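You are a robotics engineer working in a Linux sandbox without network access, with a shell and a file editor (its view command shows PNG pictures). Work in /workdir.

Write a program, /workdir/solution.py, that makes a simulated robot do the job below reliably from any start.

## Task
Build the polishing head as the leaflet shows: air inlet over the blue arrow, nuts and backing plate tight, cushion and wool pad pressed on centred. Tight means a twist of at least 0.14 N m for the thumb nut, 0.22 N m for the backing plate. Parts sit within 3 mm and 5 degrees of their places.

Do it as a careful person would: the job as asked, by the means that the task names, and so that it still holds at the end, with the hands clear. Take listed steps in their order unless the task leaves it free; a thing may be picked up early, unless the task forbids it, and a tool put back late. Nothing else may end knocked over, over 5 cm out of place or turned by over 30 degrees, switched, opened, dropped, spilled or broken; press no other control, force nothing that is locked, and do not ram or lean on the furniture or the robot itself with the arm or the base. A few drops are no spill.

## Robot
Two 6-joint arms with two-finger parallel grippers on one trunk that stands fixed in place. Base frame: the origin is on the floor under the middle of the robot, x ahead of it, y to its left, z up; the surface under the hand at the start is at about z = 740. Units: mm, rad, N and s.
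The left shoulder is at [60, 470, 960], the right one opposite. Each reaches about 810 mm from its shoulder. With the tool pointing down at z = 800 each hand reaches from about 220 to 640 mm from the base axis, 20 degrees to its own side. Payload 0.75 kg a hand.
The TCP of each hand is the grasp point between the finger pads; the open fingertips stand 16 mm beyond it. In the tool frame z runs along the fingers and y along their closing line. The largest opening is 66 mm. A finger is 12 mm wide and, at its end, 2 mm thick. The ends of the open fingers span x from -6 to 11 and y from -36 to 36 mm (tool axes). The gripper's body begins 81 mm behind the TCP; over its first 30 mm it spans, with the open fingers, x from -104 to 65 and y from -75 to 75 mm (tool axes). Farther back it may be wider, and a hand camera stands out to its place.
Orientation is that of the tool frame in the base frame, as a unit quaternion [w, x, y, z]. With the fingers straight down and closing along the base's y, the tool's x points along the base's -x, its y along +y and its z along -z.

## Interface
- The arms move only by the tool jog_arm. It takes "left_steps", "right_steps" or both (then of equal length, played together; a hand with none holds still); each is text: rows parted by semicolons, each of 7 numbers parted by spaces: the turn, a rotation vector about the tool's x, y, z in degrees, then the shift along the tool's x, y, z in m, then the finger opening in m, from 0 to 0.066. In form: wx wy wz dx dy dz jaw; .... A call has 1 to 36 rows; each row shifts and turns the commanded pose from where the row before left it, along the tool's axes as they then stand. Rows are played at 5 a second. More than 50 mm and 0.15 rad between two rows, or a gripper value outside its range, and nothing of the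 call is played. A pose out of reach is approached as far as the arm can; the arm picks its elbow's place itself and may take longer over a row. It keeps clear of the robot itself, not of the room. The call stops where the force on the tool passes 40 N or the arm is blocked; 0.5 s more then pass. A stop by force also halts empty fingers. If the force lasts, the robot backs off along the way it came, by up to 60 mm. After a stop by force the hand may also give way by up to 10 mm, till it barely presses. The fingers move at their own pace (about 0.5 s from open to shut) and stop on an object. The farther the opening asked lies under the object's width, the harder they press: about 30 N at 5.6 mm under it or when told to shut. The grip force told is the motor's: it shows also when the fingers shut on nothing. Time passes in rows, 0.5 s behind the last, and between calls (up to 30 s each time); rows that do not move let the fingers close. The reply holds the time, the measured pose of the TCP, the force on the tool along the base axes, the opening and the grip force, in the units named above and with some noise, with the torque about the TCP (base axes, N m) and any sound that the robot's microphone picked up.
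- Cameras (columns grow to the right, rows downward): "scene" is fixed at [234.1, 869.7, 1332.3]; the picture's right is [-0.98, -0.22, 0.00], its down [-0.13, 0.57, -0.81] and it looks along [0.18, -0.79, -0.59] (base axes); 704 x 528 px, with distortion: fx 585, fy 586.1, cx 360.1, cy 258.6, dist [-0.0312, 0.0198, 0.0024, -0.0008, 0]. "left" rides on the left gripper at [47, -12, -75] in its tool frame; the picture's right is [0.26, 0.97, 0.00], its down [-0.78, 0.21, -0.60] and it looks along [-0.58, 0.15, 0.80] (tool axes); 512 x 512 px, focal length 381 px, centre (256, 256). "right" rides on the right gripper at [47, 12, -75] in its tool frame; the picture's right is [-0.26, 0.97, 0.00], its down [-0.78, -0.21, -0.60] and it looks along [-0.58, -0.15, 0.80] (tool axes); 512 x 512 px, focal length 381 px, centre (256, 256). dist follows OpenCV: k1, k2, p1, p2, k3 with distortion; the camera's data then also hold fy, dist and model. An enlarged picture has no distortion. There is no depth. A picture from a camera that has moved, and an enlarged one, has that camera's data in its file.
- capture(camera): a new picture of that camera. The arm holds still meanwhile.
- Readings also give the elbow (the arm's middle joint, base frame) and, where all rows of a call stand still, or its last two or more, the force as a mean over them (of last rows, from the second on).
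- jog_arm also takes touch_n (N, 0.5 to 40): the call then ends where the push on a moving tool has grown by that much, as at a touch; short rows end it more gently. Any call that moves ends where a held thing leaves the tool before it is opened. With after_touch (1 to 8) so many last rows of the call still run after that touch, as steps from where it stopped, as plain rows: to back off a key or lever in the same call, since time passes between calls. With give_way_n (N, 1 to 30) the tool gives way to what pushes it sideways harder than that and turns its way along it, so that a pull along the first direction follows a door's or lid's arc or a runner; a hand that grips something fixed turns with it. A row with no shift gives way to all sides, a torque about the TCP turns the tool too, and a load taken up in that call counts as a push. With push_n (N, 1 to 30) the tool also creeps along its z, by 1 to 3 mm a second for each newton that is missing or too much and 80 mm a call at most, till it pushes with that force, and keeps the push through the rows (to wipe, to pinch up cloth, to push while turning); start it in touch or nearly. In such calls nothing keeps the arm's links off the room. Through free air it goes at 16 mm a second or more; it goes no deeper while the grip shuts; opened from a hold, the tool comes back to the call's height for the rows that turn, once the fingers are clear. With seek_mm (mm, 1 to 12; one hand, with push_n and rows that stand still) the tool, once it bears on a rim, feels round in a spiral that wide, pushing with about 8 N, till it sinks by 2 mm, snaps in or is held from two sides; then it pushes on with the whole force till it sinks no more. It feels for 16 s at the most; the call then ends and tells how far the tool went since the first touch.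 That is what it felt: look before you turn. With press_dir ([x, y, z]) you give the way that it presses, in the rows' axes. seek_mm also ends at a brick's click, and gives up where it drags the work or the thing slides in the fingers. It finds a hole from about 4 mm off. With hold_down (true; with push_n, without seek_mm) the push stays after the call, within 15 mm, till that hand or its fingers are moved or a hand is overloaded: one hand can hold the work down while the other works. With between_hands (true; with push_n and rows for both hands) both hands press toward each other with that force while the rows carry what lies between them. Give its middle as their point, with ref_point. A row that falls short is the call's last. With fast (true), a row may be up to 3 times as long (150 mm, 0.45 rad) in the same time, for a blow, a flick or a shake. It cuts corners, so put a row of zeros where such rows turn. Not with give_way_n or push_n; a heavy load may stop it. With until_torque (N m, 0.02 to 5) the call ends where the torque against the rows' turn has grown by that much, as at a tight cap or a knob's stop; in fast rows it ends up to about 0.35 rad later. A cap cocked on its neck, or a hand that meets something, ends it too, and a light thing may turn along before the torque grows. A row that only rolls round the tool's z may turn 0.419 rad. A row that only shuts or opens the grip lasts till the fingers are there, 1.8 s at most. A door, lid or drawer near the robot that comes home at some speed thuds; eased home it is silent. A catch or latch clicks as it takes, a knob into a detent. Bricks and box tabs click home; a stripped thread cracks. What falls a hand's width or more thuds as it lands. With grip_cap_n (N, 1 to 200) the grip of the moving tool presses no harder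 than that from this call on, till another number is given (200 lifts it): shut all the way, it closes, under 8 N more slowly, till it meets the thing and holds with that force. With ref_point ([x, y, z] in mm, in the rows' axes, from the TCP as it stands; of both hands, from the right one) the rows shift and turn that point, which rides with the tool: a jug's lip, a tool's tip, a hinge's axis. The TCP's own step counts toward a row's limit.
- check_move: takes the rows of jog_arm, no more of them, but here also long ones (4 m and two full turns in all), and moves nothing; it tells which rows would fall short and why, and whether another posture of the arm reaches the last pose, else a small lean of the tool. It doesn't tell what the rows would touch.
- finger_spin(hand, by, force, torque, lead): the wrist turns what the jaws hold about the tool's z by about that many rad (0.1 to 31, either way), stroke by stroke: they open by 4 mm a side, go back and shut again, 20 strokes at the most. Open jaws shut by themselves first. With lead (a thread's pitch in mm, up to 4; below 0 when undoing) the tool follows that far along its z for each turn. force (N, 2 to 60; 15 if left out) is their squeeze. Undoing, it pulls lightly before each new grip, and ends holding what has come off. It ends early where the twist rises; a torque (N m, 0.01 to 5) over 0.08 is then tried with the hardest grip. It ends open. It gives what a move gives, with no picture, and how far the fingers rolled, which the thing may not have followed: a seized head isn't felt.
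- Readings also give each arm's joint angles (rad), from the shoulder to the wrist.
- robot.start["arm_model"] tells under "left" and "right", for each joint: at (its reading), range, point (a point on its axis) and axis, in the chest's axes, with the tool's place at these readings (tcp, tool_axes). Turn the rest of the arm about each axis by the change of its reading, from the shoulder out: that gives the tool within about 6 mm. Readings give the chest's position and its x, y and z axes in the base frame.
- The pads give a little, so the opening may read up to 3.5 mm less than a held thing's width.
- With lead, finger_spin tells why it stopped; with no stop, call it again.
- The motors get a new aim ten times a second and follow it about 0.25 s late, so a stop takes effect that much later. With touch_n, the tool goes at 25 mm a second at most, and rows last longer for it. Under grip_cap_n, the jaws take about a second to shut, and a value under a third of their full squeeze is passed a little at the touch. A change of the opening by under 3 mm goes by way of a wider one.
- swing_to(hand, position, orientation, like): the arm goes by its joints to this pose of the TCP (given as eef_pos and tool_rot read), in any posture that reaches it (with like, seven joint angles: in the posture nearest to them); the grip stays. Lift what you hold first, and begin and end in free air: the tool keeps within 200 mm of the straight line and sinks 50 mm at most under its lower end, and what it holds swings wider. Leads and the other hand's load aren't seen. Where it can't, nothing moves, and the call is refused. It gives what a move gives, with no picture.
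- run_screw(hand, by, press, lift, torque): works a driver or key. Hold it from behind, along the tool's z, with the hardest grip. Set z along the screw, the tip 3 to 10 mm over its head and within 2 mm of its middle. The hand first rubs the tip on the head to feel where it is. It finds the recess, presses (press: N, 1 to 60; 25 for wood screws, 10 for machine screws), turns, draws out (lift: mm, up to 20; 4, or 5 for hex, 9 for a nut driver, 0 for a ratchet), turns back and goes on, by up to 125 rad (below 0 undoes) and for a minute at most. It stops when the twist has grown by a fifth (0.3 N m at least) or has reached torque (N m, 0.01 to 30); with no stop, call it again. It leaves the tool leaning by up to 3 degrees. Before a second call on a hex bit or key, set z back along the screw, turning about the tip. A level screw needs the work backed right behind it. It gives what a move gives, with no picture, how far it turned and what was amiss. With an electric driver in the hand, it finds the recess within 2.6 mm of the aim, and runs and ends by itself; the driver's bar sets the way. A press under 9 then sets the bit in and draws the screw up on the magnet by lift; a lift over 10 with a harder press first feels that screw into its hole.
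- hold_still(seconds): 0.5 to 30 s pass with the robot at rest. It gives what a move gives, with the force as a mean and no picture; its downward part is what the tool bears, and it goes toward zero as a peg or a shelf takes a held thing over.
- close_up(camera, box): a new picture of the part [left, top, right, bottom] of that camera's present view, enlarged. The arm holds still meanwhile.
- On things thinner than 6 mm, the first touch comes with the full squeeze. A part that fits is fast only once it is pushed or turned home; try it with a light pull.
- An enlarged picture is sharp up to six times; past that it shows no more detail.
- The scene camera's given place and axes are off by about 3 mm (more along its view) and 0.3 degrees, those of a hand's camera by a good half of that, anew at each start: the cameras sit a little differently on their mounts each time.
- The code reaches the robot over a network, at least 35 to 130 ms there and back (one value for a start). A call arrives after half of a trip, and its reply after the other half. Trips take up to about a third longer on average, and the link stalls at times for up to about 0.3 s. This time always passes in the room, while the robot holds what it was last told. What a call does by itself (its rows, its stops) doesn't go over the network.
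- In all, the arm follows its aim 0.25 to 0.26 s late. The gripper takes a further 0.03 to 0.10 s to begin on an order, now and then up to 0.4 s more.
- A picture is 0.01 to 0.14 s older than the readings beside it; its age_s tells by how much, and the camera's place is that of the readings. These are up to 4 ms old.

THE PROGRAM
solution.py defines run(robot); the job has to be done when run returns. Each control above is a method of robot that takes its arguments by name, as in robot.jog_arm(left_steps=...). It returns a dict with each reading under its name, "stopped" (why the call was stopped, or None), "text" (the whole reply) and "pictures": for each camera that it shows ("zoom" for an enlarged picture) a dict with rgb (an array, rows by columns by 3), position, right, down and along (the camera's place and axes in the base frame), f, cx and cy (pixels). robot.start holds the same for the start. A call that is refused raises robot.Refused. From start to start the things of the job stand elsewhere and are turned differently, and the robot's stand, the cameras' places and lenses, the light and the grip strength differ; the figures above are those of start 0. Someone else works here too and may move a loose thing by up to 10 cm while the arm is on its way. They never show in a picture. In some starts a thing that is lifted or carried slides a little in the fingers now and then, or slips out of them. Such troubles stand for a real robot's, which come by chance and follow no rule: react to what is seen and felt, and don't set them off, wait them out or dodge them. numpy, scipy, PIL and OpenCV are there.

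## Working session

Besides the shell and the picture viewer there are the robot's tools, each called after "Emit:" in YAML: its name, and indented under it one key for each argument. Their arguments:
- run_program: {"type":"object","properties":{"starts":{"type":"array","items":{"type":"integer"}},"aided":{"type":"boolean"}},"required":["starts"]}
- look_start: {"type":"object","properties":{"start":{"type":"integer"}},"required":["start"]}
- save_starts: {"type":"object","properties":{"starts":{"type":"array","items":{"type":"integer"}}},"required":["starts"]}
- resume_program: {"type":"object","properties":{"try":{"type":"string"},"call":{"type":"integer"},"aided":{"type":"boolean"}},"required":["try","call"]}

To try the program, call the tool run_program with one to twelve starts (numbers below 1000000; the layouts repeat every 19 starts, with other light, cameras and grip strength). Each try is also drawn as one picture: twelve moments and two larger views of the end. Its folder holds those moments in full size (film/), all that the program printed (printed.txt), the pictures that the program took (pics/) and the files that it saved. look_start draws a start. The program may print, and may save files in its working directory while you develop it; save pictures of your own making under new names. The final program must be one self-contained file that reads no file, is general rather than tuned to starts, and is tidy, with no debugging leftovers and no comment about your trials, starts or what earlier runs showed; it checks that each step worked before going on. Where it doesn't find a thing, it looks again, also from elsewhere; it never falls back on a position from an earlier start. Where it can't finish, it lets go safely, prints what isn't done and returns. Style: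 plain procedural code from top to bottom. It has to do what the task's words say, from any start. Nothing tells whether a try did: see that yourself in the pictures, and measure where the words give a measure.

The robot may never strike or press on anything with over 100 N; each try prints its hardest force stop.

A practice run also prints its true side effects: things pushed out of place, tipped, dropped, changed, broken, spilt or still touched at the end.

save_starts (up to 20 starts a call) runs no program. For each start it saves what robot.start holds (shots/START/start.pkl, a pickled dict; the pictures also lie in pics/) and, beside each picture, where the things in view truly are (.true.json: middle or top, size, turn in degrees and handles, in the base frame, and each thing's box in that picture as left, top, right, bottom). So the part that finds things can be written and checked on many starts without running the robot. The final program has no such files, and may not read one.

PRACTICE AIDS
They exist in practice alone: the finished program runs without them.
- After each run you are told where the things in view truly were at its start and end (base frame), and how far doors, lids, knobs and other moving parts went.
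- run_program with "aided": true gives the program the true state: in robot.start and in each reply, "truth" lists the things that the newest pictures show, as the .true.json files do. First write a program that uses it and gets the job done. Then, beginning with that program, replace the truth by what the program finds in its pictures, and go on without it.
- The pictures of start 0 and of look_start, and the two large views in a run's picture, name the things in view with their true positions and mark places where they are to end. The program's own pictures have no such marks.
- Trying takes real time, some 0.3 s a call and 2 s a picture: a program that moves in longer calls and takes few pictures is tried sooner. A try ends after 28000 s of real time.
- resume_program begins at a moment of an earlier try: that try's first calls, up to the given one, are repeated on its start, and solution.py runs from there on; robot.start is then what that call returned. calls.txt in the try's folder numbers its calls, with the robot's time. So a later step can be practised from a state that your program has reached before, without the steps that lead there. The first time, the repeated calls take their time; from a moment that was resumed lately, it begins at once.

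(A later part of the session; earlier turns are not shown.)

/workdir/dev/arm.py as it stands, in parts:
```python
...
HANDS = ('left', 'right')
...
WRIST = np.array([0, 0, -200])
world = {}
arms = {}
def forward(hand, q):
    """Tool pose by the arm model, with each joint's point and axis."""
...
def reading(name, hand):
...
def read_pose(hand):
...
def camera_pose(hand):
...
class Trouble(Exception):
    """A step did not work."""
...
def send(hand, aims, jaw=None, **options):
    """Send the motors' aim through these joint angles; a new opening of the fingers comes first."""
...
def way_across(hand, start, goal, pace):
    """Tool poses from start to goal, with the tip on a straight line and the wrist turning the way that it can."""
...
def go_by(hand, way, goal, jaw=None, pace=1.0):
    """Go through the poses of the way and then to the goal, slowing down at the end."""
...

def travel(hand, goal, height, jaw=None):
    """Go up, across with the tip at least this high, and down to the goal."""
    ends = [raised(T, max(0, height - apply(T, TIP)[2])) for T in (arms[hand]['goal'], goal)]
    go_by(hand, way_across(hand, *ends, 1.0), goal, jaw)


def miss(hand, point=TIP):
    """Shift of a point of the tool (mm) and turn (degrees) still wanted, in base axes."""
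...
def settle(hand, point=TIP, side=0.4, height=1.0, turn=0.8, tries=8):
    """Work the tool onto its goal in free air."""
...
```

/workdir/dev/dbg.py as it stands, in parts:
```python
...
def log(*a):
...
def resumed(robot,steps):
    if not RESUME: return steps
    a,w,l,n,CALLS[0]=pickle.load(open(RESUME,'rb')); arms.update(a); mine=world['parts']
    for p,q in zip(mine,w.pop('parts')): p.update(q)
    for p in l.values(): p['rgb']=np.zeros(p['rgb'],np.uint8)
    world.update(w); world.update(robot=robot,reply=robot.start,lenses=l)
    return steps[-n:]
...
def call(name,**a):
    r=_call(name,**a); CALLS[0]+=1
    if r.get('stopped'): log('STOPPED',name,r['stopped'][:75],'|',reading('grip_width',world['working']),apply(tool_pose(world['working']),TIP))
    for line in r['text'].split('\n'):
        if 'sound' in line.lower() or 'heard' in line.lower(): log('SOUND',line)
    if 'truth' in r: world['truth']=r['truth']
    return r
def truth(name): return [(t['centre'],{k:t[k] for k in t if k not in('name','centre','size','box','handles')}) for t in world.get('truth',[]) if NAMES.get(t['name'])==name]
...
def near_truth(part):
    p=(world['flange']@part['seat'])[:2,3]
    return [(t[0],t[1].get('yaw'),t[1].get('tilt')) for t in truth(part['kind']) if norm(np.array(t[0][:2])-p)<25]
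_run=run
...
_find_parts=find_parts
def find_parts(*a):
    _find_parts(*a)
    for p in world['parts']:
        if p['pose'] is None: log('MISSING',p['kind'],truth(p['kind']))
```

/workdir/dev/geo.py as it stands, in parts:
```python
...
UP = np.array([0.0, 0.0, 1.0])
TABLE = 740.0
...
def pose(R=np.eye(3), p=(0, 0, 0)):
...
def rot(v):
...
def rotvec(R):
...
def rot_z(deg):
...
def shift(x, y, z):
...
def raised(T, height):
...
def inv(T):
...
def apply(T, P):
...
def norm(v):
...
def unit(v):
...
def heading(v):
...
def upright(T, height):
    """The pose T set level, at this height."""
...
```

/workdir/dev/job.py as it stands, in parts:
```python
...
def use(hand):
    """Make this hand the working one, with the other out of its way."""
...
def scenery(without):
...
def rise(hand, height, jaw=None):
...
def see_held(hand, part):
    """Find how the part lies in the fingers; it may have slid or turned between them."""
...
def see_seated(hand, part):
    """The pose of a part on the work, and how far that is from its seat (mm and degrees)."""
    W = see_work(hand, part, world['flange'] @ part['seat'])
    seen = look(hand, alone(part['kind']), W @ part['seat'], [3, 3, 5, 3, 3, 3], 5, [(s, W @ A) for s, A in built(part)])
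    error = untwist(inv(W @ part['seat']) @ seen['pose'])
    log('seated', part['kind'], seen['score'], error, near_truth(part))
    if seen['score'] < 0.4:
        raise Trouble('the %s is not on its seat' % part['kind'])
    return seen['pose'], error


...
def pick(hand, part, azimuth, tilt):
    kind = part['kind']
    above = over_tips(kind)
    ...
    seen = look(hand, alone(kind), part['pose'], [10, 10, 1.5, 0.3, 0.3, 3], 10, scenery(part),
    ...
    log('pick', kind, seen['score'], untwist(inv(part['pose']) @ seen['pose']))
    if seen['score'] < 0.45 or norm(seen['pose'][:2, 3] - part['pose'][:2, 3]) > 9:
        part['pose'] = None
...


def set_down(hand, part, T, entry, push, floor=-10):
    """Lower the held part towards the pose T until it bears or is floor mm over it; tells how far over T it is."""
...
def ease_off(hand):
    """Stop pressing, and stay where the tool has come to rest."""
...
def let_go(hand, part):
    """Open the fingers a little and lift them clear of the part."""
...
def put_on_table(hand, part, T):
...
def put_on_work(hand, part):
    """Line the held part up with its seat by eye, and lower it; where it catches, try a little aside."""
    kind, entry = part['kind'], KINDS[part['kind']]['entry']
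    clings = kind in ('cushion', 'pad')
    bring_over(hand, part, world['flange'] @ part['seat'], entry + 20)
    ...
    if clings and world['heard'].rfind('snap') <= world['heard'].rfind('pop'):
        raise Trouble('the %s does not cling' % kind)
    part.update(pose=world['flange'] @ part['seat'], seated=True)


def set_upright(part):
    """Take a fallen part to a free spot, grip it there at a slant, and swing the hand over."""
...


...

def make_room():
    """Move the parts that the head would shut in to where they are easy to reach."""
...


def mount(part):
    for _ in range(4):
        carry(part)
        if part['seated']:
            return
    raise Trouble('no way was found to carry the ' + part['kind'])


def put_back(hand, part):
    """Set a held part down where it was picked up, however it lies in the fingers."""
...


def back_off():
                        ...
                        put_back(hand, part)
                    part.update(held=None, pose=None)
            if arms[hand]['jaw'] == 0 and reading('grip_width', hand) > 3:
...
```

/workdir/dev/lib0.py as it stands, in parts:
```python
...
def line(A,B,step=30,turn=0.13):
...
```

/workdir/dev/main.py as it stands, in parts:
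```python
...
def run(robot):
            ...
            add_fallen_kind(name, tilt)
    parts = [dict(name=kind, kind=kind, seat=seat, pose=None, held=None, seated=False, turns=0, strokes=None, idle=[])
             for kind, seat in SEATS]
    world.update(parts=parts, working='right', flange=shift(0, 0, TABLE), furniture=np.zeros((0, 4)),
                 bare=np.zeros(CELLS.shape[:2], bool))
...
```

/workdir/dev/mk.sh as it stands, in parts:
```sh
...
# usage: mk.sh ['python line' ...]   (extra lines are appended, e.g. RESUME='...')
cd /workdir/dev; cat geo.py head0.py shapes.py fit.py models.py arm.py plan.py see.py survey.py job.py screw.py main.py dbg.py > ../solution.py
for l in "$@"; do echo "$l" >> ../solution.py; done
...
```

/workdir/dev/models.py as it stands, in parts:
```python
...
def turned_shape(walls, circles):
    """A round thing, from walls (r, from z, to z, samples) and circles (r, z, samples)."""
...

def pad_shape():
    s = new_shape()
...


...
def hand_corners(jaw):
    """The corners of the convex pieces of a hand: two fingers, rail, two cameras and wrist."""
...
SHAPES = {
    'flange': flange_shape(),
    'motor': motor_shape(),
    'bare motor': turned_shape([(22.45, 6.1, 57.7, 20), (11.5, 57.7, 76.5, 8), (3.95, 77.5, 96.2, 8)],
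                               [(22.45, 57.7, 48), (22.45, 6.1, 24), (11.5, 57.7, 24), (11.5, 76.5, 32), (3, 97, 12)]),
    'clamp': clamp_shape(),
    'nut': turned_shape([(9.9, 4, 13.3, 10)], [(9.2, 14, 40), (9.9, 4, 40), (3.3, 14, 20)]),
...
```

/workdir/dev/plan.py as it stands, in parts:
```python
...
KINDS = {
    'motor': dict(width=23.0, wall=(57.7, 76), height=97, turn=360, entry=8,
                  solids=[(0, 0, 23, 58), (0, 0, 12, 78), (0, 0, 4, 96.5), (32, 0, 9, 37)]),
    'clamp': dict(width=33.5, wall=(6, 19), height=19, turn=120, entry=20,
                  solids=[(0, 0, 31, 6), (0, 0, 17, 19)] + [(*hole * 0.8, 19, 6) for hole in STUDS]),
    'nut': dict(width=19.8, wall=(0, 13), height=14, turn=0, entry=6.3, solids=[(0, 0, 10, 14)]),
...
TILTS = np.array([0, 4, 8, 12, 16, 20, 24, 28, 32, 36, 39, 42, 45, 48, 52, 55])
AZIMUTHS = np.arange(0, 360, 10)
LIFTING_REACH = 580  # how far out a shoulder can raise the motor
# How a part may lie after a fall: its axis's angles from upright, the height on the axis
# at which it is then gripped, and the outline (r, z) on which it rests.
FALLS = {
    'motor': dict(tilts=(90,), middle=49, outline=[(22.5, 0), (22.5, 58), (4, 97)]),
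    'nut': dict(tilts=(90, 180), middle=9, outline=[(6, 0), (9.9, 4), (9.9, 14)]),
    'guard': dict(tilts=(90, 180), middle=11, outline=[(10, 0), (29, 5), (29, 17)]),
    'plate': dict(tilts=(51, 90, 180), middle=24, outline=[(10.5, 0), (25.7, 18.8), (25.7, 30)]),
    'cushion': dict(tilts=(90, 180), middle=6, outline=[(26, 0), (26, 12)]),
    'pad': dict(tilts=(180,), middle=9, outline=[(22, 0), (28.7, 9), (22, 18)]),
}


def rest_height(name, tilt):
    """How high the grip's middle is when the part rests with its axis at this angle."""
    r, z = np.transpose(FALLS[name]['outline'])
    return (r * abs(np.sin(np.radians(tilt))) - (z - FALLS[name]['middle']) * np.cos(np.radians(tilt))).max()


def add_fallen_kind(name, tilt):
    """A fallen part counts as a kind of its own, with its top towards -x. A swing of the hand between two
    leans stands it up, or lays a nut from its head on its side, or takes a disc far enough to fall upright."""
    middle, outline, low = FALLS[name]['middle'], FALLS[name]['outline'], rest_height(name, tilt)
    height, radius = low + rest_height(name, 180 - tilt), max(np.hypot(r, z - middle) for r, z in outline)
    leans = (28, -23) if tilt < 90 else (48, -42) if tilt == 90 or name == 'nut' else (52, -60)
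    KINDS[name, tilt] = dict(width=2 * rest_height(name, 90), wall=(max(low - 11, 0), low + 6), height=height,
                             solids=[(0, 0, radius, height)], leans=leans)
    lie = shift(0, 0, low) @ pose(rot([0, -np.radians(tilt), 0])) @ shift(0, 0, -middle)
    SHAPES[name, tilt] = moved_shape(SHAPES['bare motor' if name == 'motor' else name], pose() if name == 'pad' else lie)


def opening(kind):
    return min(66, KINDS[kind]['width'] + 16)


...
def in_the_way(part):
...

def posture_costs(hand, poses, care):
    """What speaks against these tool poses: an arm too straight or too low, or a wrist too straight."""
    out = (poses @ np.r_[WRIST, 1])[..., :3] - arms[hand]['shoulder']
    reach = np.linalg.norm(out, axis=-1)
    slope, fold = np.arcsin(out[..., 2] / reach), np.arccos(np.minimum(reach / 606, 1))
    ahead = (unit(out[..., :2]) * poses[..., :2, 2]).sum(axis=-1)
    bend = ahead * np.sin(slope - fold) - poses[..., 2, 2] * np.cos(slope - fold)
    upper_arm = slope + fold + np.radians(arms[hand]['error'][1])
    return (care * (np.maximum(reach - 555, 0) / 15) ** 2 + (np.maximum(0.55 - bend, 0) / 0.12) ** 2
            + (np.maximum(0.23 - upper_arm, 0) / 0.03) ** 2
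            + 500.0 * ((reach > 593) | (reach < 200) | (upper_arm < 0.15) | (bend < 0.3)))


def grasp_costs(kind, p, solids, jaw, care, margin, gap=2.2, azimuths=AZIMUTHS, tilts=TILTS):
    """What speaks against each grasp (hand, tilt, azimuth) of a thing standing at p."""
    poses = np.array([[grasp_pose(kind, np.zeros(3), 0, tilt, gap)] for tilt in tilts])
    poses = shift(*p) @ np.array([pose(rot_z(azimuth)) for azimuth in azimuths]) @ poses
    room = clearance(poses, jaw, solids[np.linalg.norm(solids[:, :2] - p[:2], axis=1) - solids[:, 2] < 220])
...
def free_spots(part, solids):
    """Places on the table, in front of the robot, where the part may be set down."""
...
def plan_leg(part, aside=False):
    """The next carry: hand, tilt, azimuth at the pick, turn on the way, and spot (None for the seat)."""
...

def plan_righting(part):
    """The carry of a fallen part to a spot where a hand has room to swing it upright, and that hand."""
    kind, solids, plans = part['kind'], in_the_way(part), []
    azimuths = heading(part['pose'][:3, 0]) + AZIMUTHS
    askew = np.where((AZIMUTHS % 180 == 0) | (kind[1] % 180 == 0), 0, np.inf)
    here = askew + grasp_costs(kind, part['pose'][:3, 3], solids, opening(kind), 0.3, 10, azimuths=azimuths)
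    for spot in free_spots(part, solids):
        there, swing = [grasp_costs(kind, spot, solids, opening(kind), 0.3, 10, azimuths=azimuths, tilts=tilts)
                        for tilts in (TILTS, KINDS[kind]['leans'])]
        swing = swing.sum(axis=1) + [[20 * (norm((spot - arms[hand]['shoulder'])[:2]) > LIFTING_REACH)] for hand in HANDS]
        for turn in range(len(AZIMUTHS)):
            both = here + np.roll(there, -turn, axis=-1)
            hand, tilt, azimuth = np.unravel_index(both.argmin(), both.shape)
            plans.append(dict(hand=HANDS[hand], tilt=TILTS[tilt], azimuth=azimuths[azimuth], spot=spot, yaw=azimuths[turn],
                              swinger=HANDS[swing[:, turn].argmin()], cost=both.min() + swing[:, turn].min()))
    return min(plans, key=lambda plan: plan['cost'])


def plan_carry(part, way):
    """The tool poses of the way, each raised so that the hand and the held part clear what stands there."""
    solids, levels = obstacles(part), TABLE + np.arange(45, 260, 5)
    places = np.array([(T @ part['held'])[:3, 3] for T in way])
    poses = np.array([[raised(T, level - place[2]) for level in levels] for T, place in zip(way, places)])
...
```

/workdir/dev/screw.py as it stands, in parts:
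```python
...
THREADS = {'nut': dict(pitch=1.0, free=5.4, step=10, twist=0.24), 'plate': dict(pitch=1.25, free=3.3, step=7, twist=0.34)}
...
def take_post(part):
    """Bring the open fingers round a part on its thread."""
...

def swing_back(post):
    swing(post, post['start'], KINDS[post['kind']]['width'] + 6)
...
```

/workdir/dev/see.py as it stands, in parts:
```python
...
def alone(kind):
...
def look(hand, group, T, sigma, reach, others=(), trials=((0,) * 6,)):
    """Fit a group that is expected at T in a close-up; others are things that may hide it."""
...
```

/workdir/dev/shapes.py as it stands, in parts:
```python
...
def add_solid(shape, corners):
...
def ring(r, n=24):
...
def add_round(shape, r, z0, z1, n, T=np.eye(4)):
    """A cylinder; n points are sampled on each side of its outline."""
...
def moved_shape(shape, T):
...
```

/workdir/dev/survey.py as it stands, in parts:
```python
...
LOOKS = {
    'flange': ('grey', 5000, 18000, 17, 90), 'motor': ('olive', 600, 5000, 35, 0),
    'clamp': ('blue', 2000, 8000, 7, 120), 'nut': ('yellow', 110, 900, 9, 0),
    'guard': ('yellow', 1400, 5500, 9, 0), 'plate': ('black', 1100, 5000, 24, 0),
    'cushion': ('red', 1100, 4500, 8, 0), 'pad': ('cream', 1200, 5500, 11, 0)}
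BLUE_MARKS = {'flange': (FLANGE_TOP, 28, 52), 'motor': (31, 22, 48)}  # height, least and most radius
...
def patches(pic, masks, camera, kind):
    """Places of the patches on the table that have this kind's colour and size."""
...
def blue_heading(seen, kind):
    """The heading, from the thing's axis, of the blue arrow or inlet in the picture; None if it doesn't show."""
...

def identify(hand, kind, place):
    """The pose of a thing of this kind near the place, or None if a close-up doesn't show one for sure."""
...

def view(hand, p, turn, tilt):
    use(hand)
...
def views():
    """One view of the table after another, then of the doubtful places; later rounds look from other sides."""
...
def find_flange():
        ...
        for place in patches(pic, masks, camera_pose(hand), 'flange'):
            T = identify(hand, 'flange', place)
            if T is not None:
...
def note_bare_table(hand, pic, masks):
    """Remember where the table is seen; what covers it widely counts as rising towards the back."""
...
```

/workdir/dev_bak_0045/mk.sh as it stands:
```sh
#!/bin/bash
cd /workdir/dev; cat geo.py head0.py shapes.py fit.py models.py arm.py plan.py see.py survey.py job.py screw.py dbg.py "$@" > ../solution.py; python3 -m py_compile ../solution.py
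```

```bash
cd /workdir; cp -r dev dev_bak_0720; cd dev; cat sub.py; cat > /tmp/ed.py <<'E'
import sys; sys.path.insert(0,'/workdir/dev')
def sub(f,a,b):
    s=open('/workdir/dev/'+f).read(); assert s.count(a)==1,(f,a[:60],s.count(a)); open('/workdir/dev/'+f,'w').write(s.replace(a,b))
def cut(f,a,b,new):
    s=open('/workdir/dev/'+f).read(); i=s.index(a); j=s.index(b,i) if b else len(s); open('/workdir/dev/'+f,'w').write(s[:i]+new+s[j:])
E
cat > /tmp/e1.py <<'E'
exec(open('/tmp/ed.py').read())
cut('models.py',"    'bare motor'","    'clamp': clamp","")
sub('models.py','def pad_shape():','''def section_shape(section):
    """A round thing, from the corners (r, z) of its section."""
    s = turned_shape([], [(r, z, int(12 + 2 * r)) for r, z in section])
    for (r0, z0), (r1, z1) in zip(section, section[1:]):
        if r0 == r1:
            add_round(s, r0, z0, z1, int((z1 - z0) / 2) + 2)
        elif z0 != z1:
            add_solid(s, [[*c, z] for r, z in ((r0, z0), (r1, z1)) for c in ring(r)])
    return s


def pad_shape():''')
cut('plan.py','# How a part may lie','def opening(kind)','''# How a part may lie after a fall: its axis's angles from upright, the height on the axis
# at which it is then gripped, and the corners (r, z) of its section.
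FALLS = {
    'motor': dict(tilts=(90,), middle=52, section=[(22.45, 6.1), (22.45, 57.7), (11.5, 57.7), (11.5, 76.5),
                                                   (3.95, 76.5), (3.95, 96.5)]),
    'nut': dict(tilts=(90, 180), middle=9, section=[(3.3, 0), (6, 0), (6, 4), (9.9, 4), (9.9, 13.3), (9.2, 14), (3.3, 14)]),
    'guard': dict(tilts=(90, 180), middle=11, section=[(4.4, 0), (24, 0), (29, 5), (29, 17), (26.4, 17)]),
    'plate': dict(tilts=(51, 90, 180), middle=24, section=[(4, 0), (10.5, 0), (10.5, 13), (25.7, 18.8), (25.7, 29.3), (24.6, 30)]),
    'cushion': dict(tilts=(90, 180), middle=6, section=[(26, 0.5), (26, 11.5)]),
    'pad': dict(tilts=(180,), middle=9, section=[(22, 0), (28.7, 9), (22, 18)]),
}
CLINGING = ('cushion', 'pad')  # these look the same both ways up


def rest_height(name, tilt):
    """How high the grip's middle is when the part rests with its axis at this angle."""
    r, z = np.transpose(FALLS[name]['section'] + [(0, 0)])
    return (r * abs(np.sin(np.radians(tilt))) - (z - FALLS[name]['middle']) * np.cos(np.radians(tilt))).max()


def add_fallen_kind(name, tilt):
    """A fallen part counts as a kind of its own, with its top towards -x. A swing of the hand between two
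    leans stands it up, or lays a nut from its head on its side, or takes a disc far enough to fall upright."""
    middle, section, low = FALLS[name]['middle'], FALLS[name]['section'], rest_height(name, tilt)
    height, radius = low + rest_height(name, 180 - tilt), max(np.hypot(r, z - middle) for r, z in section)
    leans = (28, -23) if tilt < 90 else (48, -42) if tilt == 90 or name == 'nut' else (52, -60)
    KINDS[name, tilt] = dict(width=2 * rest_height(name, 90), wall=(max(low - 11, 0), low + 6), height=height,
                             turn=360 * (tilt < 180), solids=[(0, 0, radius, height)], leans=leans)
    lie = shift(0, 0, low) @ pose(rot([0, -np.radians(tilt), 0])) @ shift(0, 0, -middle)
    SHAPES[name, tilt] = SHAPES[name] if name == 'pad' else moved_shape(section_shape(section), lie)


''')
cut('plan.py','def posture_costs','def grasp_costs','''def posture_costs(hand, poses, care):
    """What speaks against these tool poses: an arm too straight or too low, a wrist too straight,
    or a hand too near the robot's stand."""
    wrist, rail = poses @ np.r_[WRIST, 1], poses @ [0, 0, -100, 1]
    out = wrist[..., :3] - arms[hand]['shoulder']
    reach = np.linalg.norm(out, axis=-1)
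    slope, fold = np.arcsin(out[..., 2] / reach), np.arccos(np.minimum(reach / 606, 1))
    ahead = (unit(out[..., :2]) * poses[..., :2, 2]).sum(axis=-1)
    bend = ahead * np.sin(slope - fold) - poses[..., 2, 2] * np.cos(slope - fold)
    upper_arm = slope + fold + np.radians(arms[hand]['error'][1])
    near = np.maximum((260 - rail[..., 0]) * (rail[..., 2] < TABLE + 160), (240 - wrist[..., 0]) * (wrist[..., 2] < TABLE + 190))
    return (care * (np.maximum(reach - 555, 0) / 15) ** 2 + (np.maximum(0.55 - bend, 0) / 0.12) ** 2
            + (np.maximum(0.23 - upper_arm, 0) / 0.03) ** 2 + (np.maximum(near, 0) / 10) ** 2
            + 500.0 * ((reach > 593) | (reach < 200) | (upper_arm < 0.15) | (bend < 0.3)))


''')
cut('plan.py','def plan_righting','def plan_carry','''def plan_righting(part):
    """Hand and heading for swinging a fallen part upright where it lies, or else the carry to a better spot."""
    kind, solids, place, plans = part['kind'], in_the_way(part), part['pose'][:3, 3], []
    azimuths, any_way = heading(part['pose'][:3, 0]) + AZIMUTHS, KINDS[kind]['turn'] == 0
    here = grasp_costs(kind, place, solids, opening(kind), 0.3, 10, azimuths=azimuths)
    here = here + np.where((AZIMUTHS % 180 == 0) | any_way, 0, np.inf)
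    for spot in [place] + free_spots(part, solids):
        there, swing = [grasp_costs(kind, spot, solids, opening(kind), 0.3, 10, azimuths=azimuths, tilts=tilts)
                        for tilts in (TILTS, KINDS[kind]['leans'])]
        swing = swing.sum(axis=1) + [[20 * (norm((spot - arms[hand]['shoulder'])[:2]) > LIFTING_REACH)] for hand in HANDS]
        for turn, yaw in enumerate(azimuths):
            if spot is not place:
                both = here + np.roll(there, -turn, axis=-1)
                hand, tilt, azimuth = np.unravel_index(both.argmin(), both.shape)
                plans.append(dict(hand=HANDS[hand], tilt=TILTS[tilt], azimuth=azimuths[azimuth], spot=spot, yaw=yaw,
                                  cost=both.min() + swing[:, turn].min() + 3))
            elif place[2] < TABLE + 15 and (turn == 0 or any_way):
                plans.append(dict(hand=HANDS[swing[:, turn].argmin()], spot=None, yaw=yaw, cost=swing[:, turn].min()))
    return min(plans, key=lambda plan: plan['cost'])


''')
cut('survey.py','def identify','def view(hand','''def match(hand, kind, place):
    """How well, and in which pose, a close-up shows a thing of this kind near the place."""
    sigma, others = ([50, 50, 50, 8, 8, 360], []) if kind == 'flange' else ([15, 15, 2, 0.5, 0.5, 360], scenery(None))
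    if kind in LOOKS:
        period, reach = LOOKS[kind][4], 25 if kind in BLUE_MARKS else 10
    else:
        period, reach = KINDS[kind]['turn'], 5 + KINDS[kind]['solids'][0][2] / 2
    seen = look(hand, alone(kind), shift(*place), sigma, reach, others,
                [(0, 0, 0, 0, 0, yaw) for yaw in range(0, max(period, 1), 5)])
    if kind in BLUE_MARKS and seen['score'] > 0.3:
        mark = blue_heading(seen, kind)
        log('mark', mark)
        if mark is None:
            return min(seen['score'], 0.4), seen['pose']
        T = seen['pose'] @ pose(rot_z(mark + 180 * (kind == 'flange') - heading(seen['pose'][:3, 0])))
        seen = look(hand, alone(kind), T, sigma, 5, others, [(0, 0, 0, 0, 0, yaw) for yaw in range(-9, 10, 3)])
    log('identify', kind, place, seen['score'], heading(seen['pose'][:3, 0]))
    return seen['score'], upright(seen['pose'], place[2])


def identify(hand, kinds, place):
    """Which of the kinds is near the place, and its pose; that is None where the close-ups leave a doubt."""
    best, kind, T = 0, kinds[0], None
    for other in kinds:
        score, A = match(hand, other, place)
        if score > best + 0.03:
            best, kind, T = score, other, A
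    world['doubts'] = [other for other in world['doubts'] if norm(place - other) > 30]
    if 0.3 < best <= 0.5:
        world['doubts'].append(place)
    return (kind, T) if best > 0.5 else (kinds[0], None)


''')
sub('survey.py',"T = identify(hand, 'flange', place)","T = identify(hand, ['flange'], place)[1]")
cut('survey.py','def find_parts',None,'''def find_parts(least_views=1, fallen=()):
    """Find all loose parts anew; those named may have fallen over."""
    loose = [part for part in world['parts'] if not part['seated']]
    for part in loose:
        part.update(kind=part['name'], pose=None)
    for count, (hand, pic, masks) in enumerate(views(), 1):
        note_bare_table(hand, pic, masks)
        for name in dict.fromkeys(part['name'] for part in loose):
            kinds = [name] + [(name, tilt) for tilt in FALLS.get(name, {}).get('tilts', ())
                              if name in fallen and not (name in CLINGING and tilt == 180)]
            for place in patches(pic, masks, camera_pose(hand), name):
                missing = [part for part in loose if part['name'] == name and part['pose'] is None]
                known = [part['pose'][:2, 3] for part in loose if part['name'] == name and part['pose'] is not None]
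                if missing and all(norm(p - place[:2]) > 16 for p in known):
                    missing[0]['kind'], missing[0]['pose'] = identify(hand, kinds, place)
        if count >= least_views and all(part['pose'] is not None for part in loose):
            return
''')
sub('survey.py',"'guard': ('yellow', 1400,","'guard': ('yellow', 950,")
sub('survey.py',"'cushion': ('red', 1100,","'cushion': ('red', 600,")
sub('arm.py','''def travel(hand, goal, height, jaw=None):
    """Go up, across with the tip at least this high, and down to the goal."""
''','''def check_heading(hand):
    """After hard twists the robot's commanded pose can be turned from the one kept here; take that up."""
    arm = arms[hand]
    turn = rotvec(read_pose(hand)[:3, :3] @ forward(hand, arm['want'] + arm['trim'])[0][:3, :3].T)[2]
    if abs(turn) > 0.02:
        log('HEADING', np.degrees(turn))
        arm['commanded'][:3, :3] = rot(np.clip(turn, -0.1, 0.1) * UP) @ arm['commanded'][:3, :3]
        send(hand, [arm['aim']])


def travel(hand, goal, height, jaw=None):
    """Go up, across with the tip at least this high, and down to the goal."""
    check_heading(hand)
''')
cut('job.py','def set_upright','def make_room','''def swing_upright(hand, part):
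    """Grip a fallen part at a slant, swing the hand over, and set the part down or let it drop the last bit."""
    (name, tilt), leans = part['kind'], KINDS[part['kind']]['leans']
    pick(hand, part, heading(part['pose'][:3, 0]), leans[0])
    swing = leans[0] - leans[1]
    T = (part['pose'] @ shift(0, 0, rest_height(name, tilt - swing)) @ pose(rot([0, np.radians(swing), 0]))
         @ shift(0, 0, -rest_height(name, tilt)))
    lowest = apply(T @ inv(part['held']), np.concatenate(hand_corners(66)[2:]))[:, 2].min()
    floor = max(part['pose'][2, 3] + 10 - lowest, -10)
    goal = raised(T @ inv(part['held']), max(floor, 0) + 30)
    rise(hand, 20)
    go_by(hand, way_across(hand, arms[hand]['goal'], goal, 0.4), goal, pace=0.4)
    see_held(hand, part)
    set_down(hand, part, raised(T, max(floor, 0)), 0, 4, min(floor, 0))
    ease_off(hand)
    let_go(hand, part)
    part['pose'] = None


def set_upright(part):
    """Stand a fallen part up, or first take it to where a hand has room for that."""
    plan = plan_righting(part)
    log('RIGHT', part['kind'], plan)
    use(plan['hand'])
    if plan['spot'] is None:
        part['pose'] = pose(rot_z(plan['yaw']), part['pose'][:3, 3])
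        return swing_upright(plan['hand'], part)
    pick(plan['hand'], part, plan['azimuth'], plan['tilt'])
    put_on_table(plan['hand'], part, pose(rot_z(plan['yaw']), plan['spot']))


def carry(part, aside=False):
    """Take a part one leg further: to its seat, or to the table where it needs another grip or the other hand."""
    if part['pose'] is None:
        find_parts(fallen=world['handled'])
    if part['pose'] is None:
        part['pose'] = world['flange'] @ part['seat']  # it may have dropped onto the work; the pick looks first
    world['handled'].add(part['name'])
    if part['kind'] != part['name']:
        return set_upright(part)
    leg, period = plan_leg(part, aside), KINDS[part['kind']]['turn']
    log('LEG', part['kind'], leg)
    use(leg['hand'])
    pick(leg['hand'], part, leg['azimuth'], leg['tilt'])
    yaw = heading(part['pose'][:3, 0]) + leg['turn']
    if leg['spot'] is not None:
        return put_on_table(leg['hand'], part, pose(rot_z(yaw), leg['spot']))
    turn = yaw - heading((world['flange'] @ part['seat'])[:3, 0])
    part['seat'] = part['seat'] @ pose(rot_z(period * round(turn / period) if period else turn))
    put_on_work(leg['hand'], part)


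''')
cut('job.py','def mount(part)','def put_back','''def mount(part):
    for _ in range(9):
        if part['seated']:
            return
        carry(part)
    raise Trouble('no way was found to carry the ' + part['name'])


''')
sub('job.py',"clings = kind in ('cushion', 'pad')","clings = kind in CLINGING")
sub('job.py',"""        raise Trouble('the %s does not cling' % kind)""","""        if part['fell']:
            part['kind'] = (kind, 180)
        raise Trouble('the %s does not cling' % kind)""")
sub('job.py',"""    if seen['score'] < 0.4:
        raise Trouble('the %s is not on""","""    if seen['score'] < 0.4:
        if part['turns'] < 1.5:
            part.update(seated=False, pose=None, turns=0)
        raise Trouble('the %s is not on""")
sub('job.py',"""    if seen['score'] < 0.45 or norm(seen['pose'][:2, 3] - part['pose'][:2, 3]) > 9:""","""    if seen['score'] < 0.45 or np.abs(seen['pose'][:3, 3] - part['pose'][:3, 3]).max() > 8:""")
sub('job.py',"part.update(held=None, pose=None)","part.update(held=None, pose=None, fell=True)")
sub('main.py',"seated=False, turns=0,","seated=False, fell=False, turns=0,")
sub('main.py',"working='right', flange","handled=set(), working='right', flange")
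cut('screw.py','def swing_back',None,'''def bear_down(post):
    """Grip the part and lean on it lightly, so that it isn't lifted off before its thread has caught."""
    post['sunk'] = 3 + max(0, miss(post['hand'])[2])
    swing(post, post['azimuth'], 0, post['sunk'])


def swing_back(post):
    swing(post, post['start'], KINDS[post['kind']]['width'] + 6, -post.pop('sunk', 0))
    check_heading(post['hand'])
    settle(post['hand'], side=1.5, height=1.5, turn=2, tries=3)


def run_down(part):
    """Turn the part on in long strokes till it is nearly home."""
    mount(part)
    post, thread = take_post(part), THREADS[part['kind']]
    while part['turns'] < thread['free'] - 0.05:
        if post['azimuth'] != post['start']:
            swing_back(post)
        if part['turns'] < 1:
            bear_down(post)
        part['idle'].append(turn(post, part, min(post['start'] - post['end'], 360 * (thread['free'] - part['turns']))))
    let_go(post['hand'], part)


def tighten(part):
    """Turn the part on in short steps till the twist is high twice, or the grip can give no more:
    then the part prises the fingers apart or rolls along them."""
    post, thread = take_post(part), THREADS[part['kind']]
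    hand, idle, most = post['hand'], np.clip(np.median(part['idle']), -0.1, 0.05), thread['twist']
    twists, widths, places, slips, slipping = [0], [], [], 0, False
    for _ in range(800 // thread['step']):
        if slipping or post['azimuth'] - thread['step'] < post['end']:
            swing_back(post)
            widths, places = [], []
        twists.append(turn(post, part, thread['step']) - idle)
        widths.append(reading('grip_width', hand))
        places.append(miss(hand)[:2])
        slipping = widths[-1] > min(widths) + 0.5 or norm(places[-1] - places[-3:][0]) > 2
        slips += slipping
        spent = slipping and (max(twists[-2:]) > 0.8 * most or slips > 2 and max(twists) > 0.65 * most)
        if spent or min(twists[-1], max(twists[-4:-1])) > most or twists[-1] > most + 0.08:
            log('TIGHT', part['kind'], 'idle', idle, 'turns', part['turns'], np.array(twists[-6:]), slipping, slips)
            return let_go(hand, part)
    raise Trouble('the %s does not get tight' % part['kind'])
''')
sub('dbg.py',"def find_parts(*a):\n    _find_parts(*a)","def find_parts(*a,**k):\n    _find_parts(*a,**k)")
sub('dbg.py',"for t in truth(part['kind']) if","for t in truth(part['name']) if")
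sub('dbg.py',"world.update(w); world","world.update(w); world.setdefault('handled',set()); world")
sub('dbg.py',"        if 'sound' in line.lower() or 'heard' in line.lower(): log('SOUND',line)","        if name=='jog_arm' and not line.startswith(('left_','right_','chest','t:','stopped')): log('SOUND',line)")
E
python3 /tmp/e1.py && ./mk.sh
```

```text
def sub(f,a,b):
    s=open(f).read(); assert s.count(a)==1,(f,a,s.count(a)); open(f,'w').write(s.replace(a,b))
def cut(f,a,b,new):
    s=open(f).read(); i=s.index(a); j=s.index(b,i+1) if b else len(s); open(f,'w').write(s[:i]+new+s[j:])
```

```bash
cd /workdir; ls; ls dev; wc -l dev/*.py solution.py; cat dev/mk.sh
```

```text
__pycache__
dev
dev_bak_0045
dev_bak_0300
dev_bak_0500
dev_bak_0720
pics
runs
shots
solution.py
start0
tools
arm.py
arm_old.py
dbg.py
e1.py
e10.py
e11.py
e12.py
e13.py
e14.py
e15.py
e16.py
e2.py
e3.py
e4.py
e5.py
e6.py
e7.py
e8.py
e9.py
e_common.py
fit.py
geo.py
head0.py
job.py
kin0.py
lib0.py
main.py
mk.sh
models.py
models0.py
models1.py
off.py
plan.py
plantest.py
screw.py
see.py
shapes.py
sub.py
survey.py
vis.py
x1.py
x2.py
x3.py
x4.py
   304 dev/arm.py
   247 dev/arm_old.py
    71 dev/dbg.py
    19 dev/e1.py
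    27 dev/e10.py
    11 dev/e11.py
    24 dev/e12.py
    17 dev/e13.py
    18 dev/e14.py
    15 dev/e15.py
    17 dev/e16.py
    28 dev/e2.py
    49 dev/e3.py
    12 dev/e4.py
    12 dev/e5.py
    28 dev/e6.py
    11 dev/e7.py
    21 dev/e8.py
    20 dev/e9.py
    20 dev/e_common.py
   183 dev/fit.py
    75 dev/geo.py
     4 dev/head0.py
   323 dev/job.py
    13 dev/kin0.py
    42 dev/lib0.py
    54 dev/main.py
   140 dev/models.py
    27 dev/models0.py
    57 dev/models1.py
    17 dev/off.py
   247 dev/plan.py
    19 dev/plantest.py
    88 dev/screw.py
   116 dev/see.py
    64 dev/shapes.py
     4 dev/sub.py
   147 dev/survey.py
    60 dev/vis.py
     8 dev/x1.py
     3 dev/x2.py
    13 dev/x3.py
    16 dev/x4.py
  1816 solution.py
  4507 total
#!/bin/bash
# usage: mk.sh ['python line' ...]   (extra lines are appended, e.g. RESUME='...')
cd /workdir/dev; cat geo.py head0.py shapes.py fit.py models.py arm.py plan.py see.py survey.py job.py screw.py main.py dbg.py > ../solution.py
for l in "$@"; do echo "$l" >> ../solution.py; done
python3 -m py_compile ../solution.py
```

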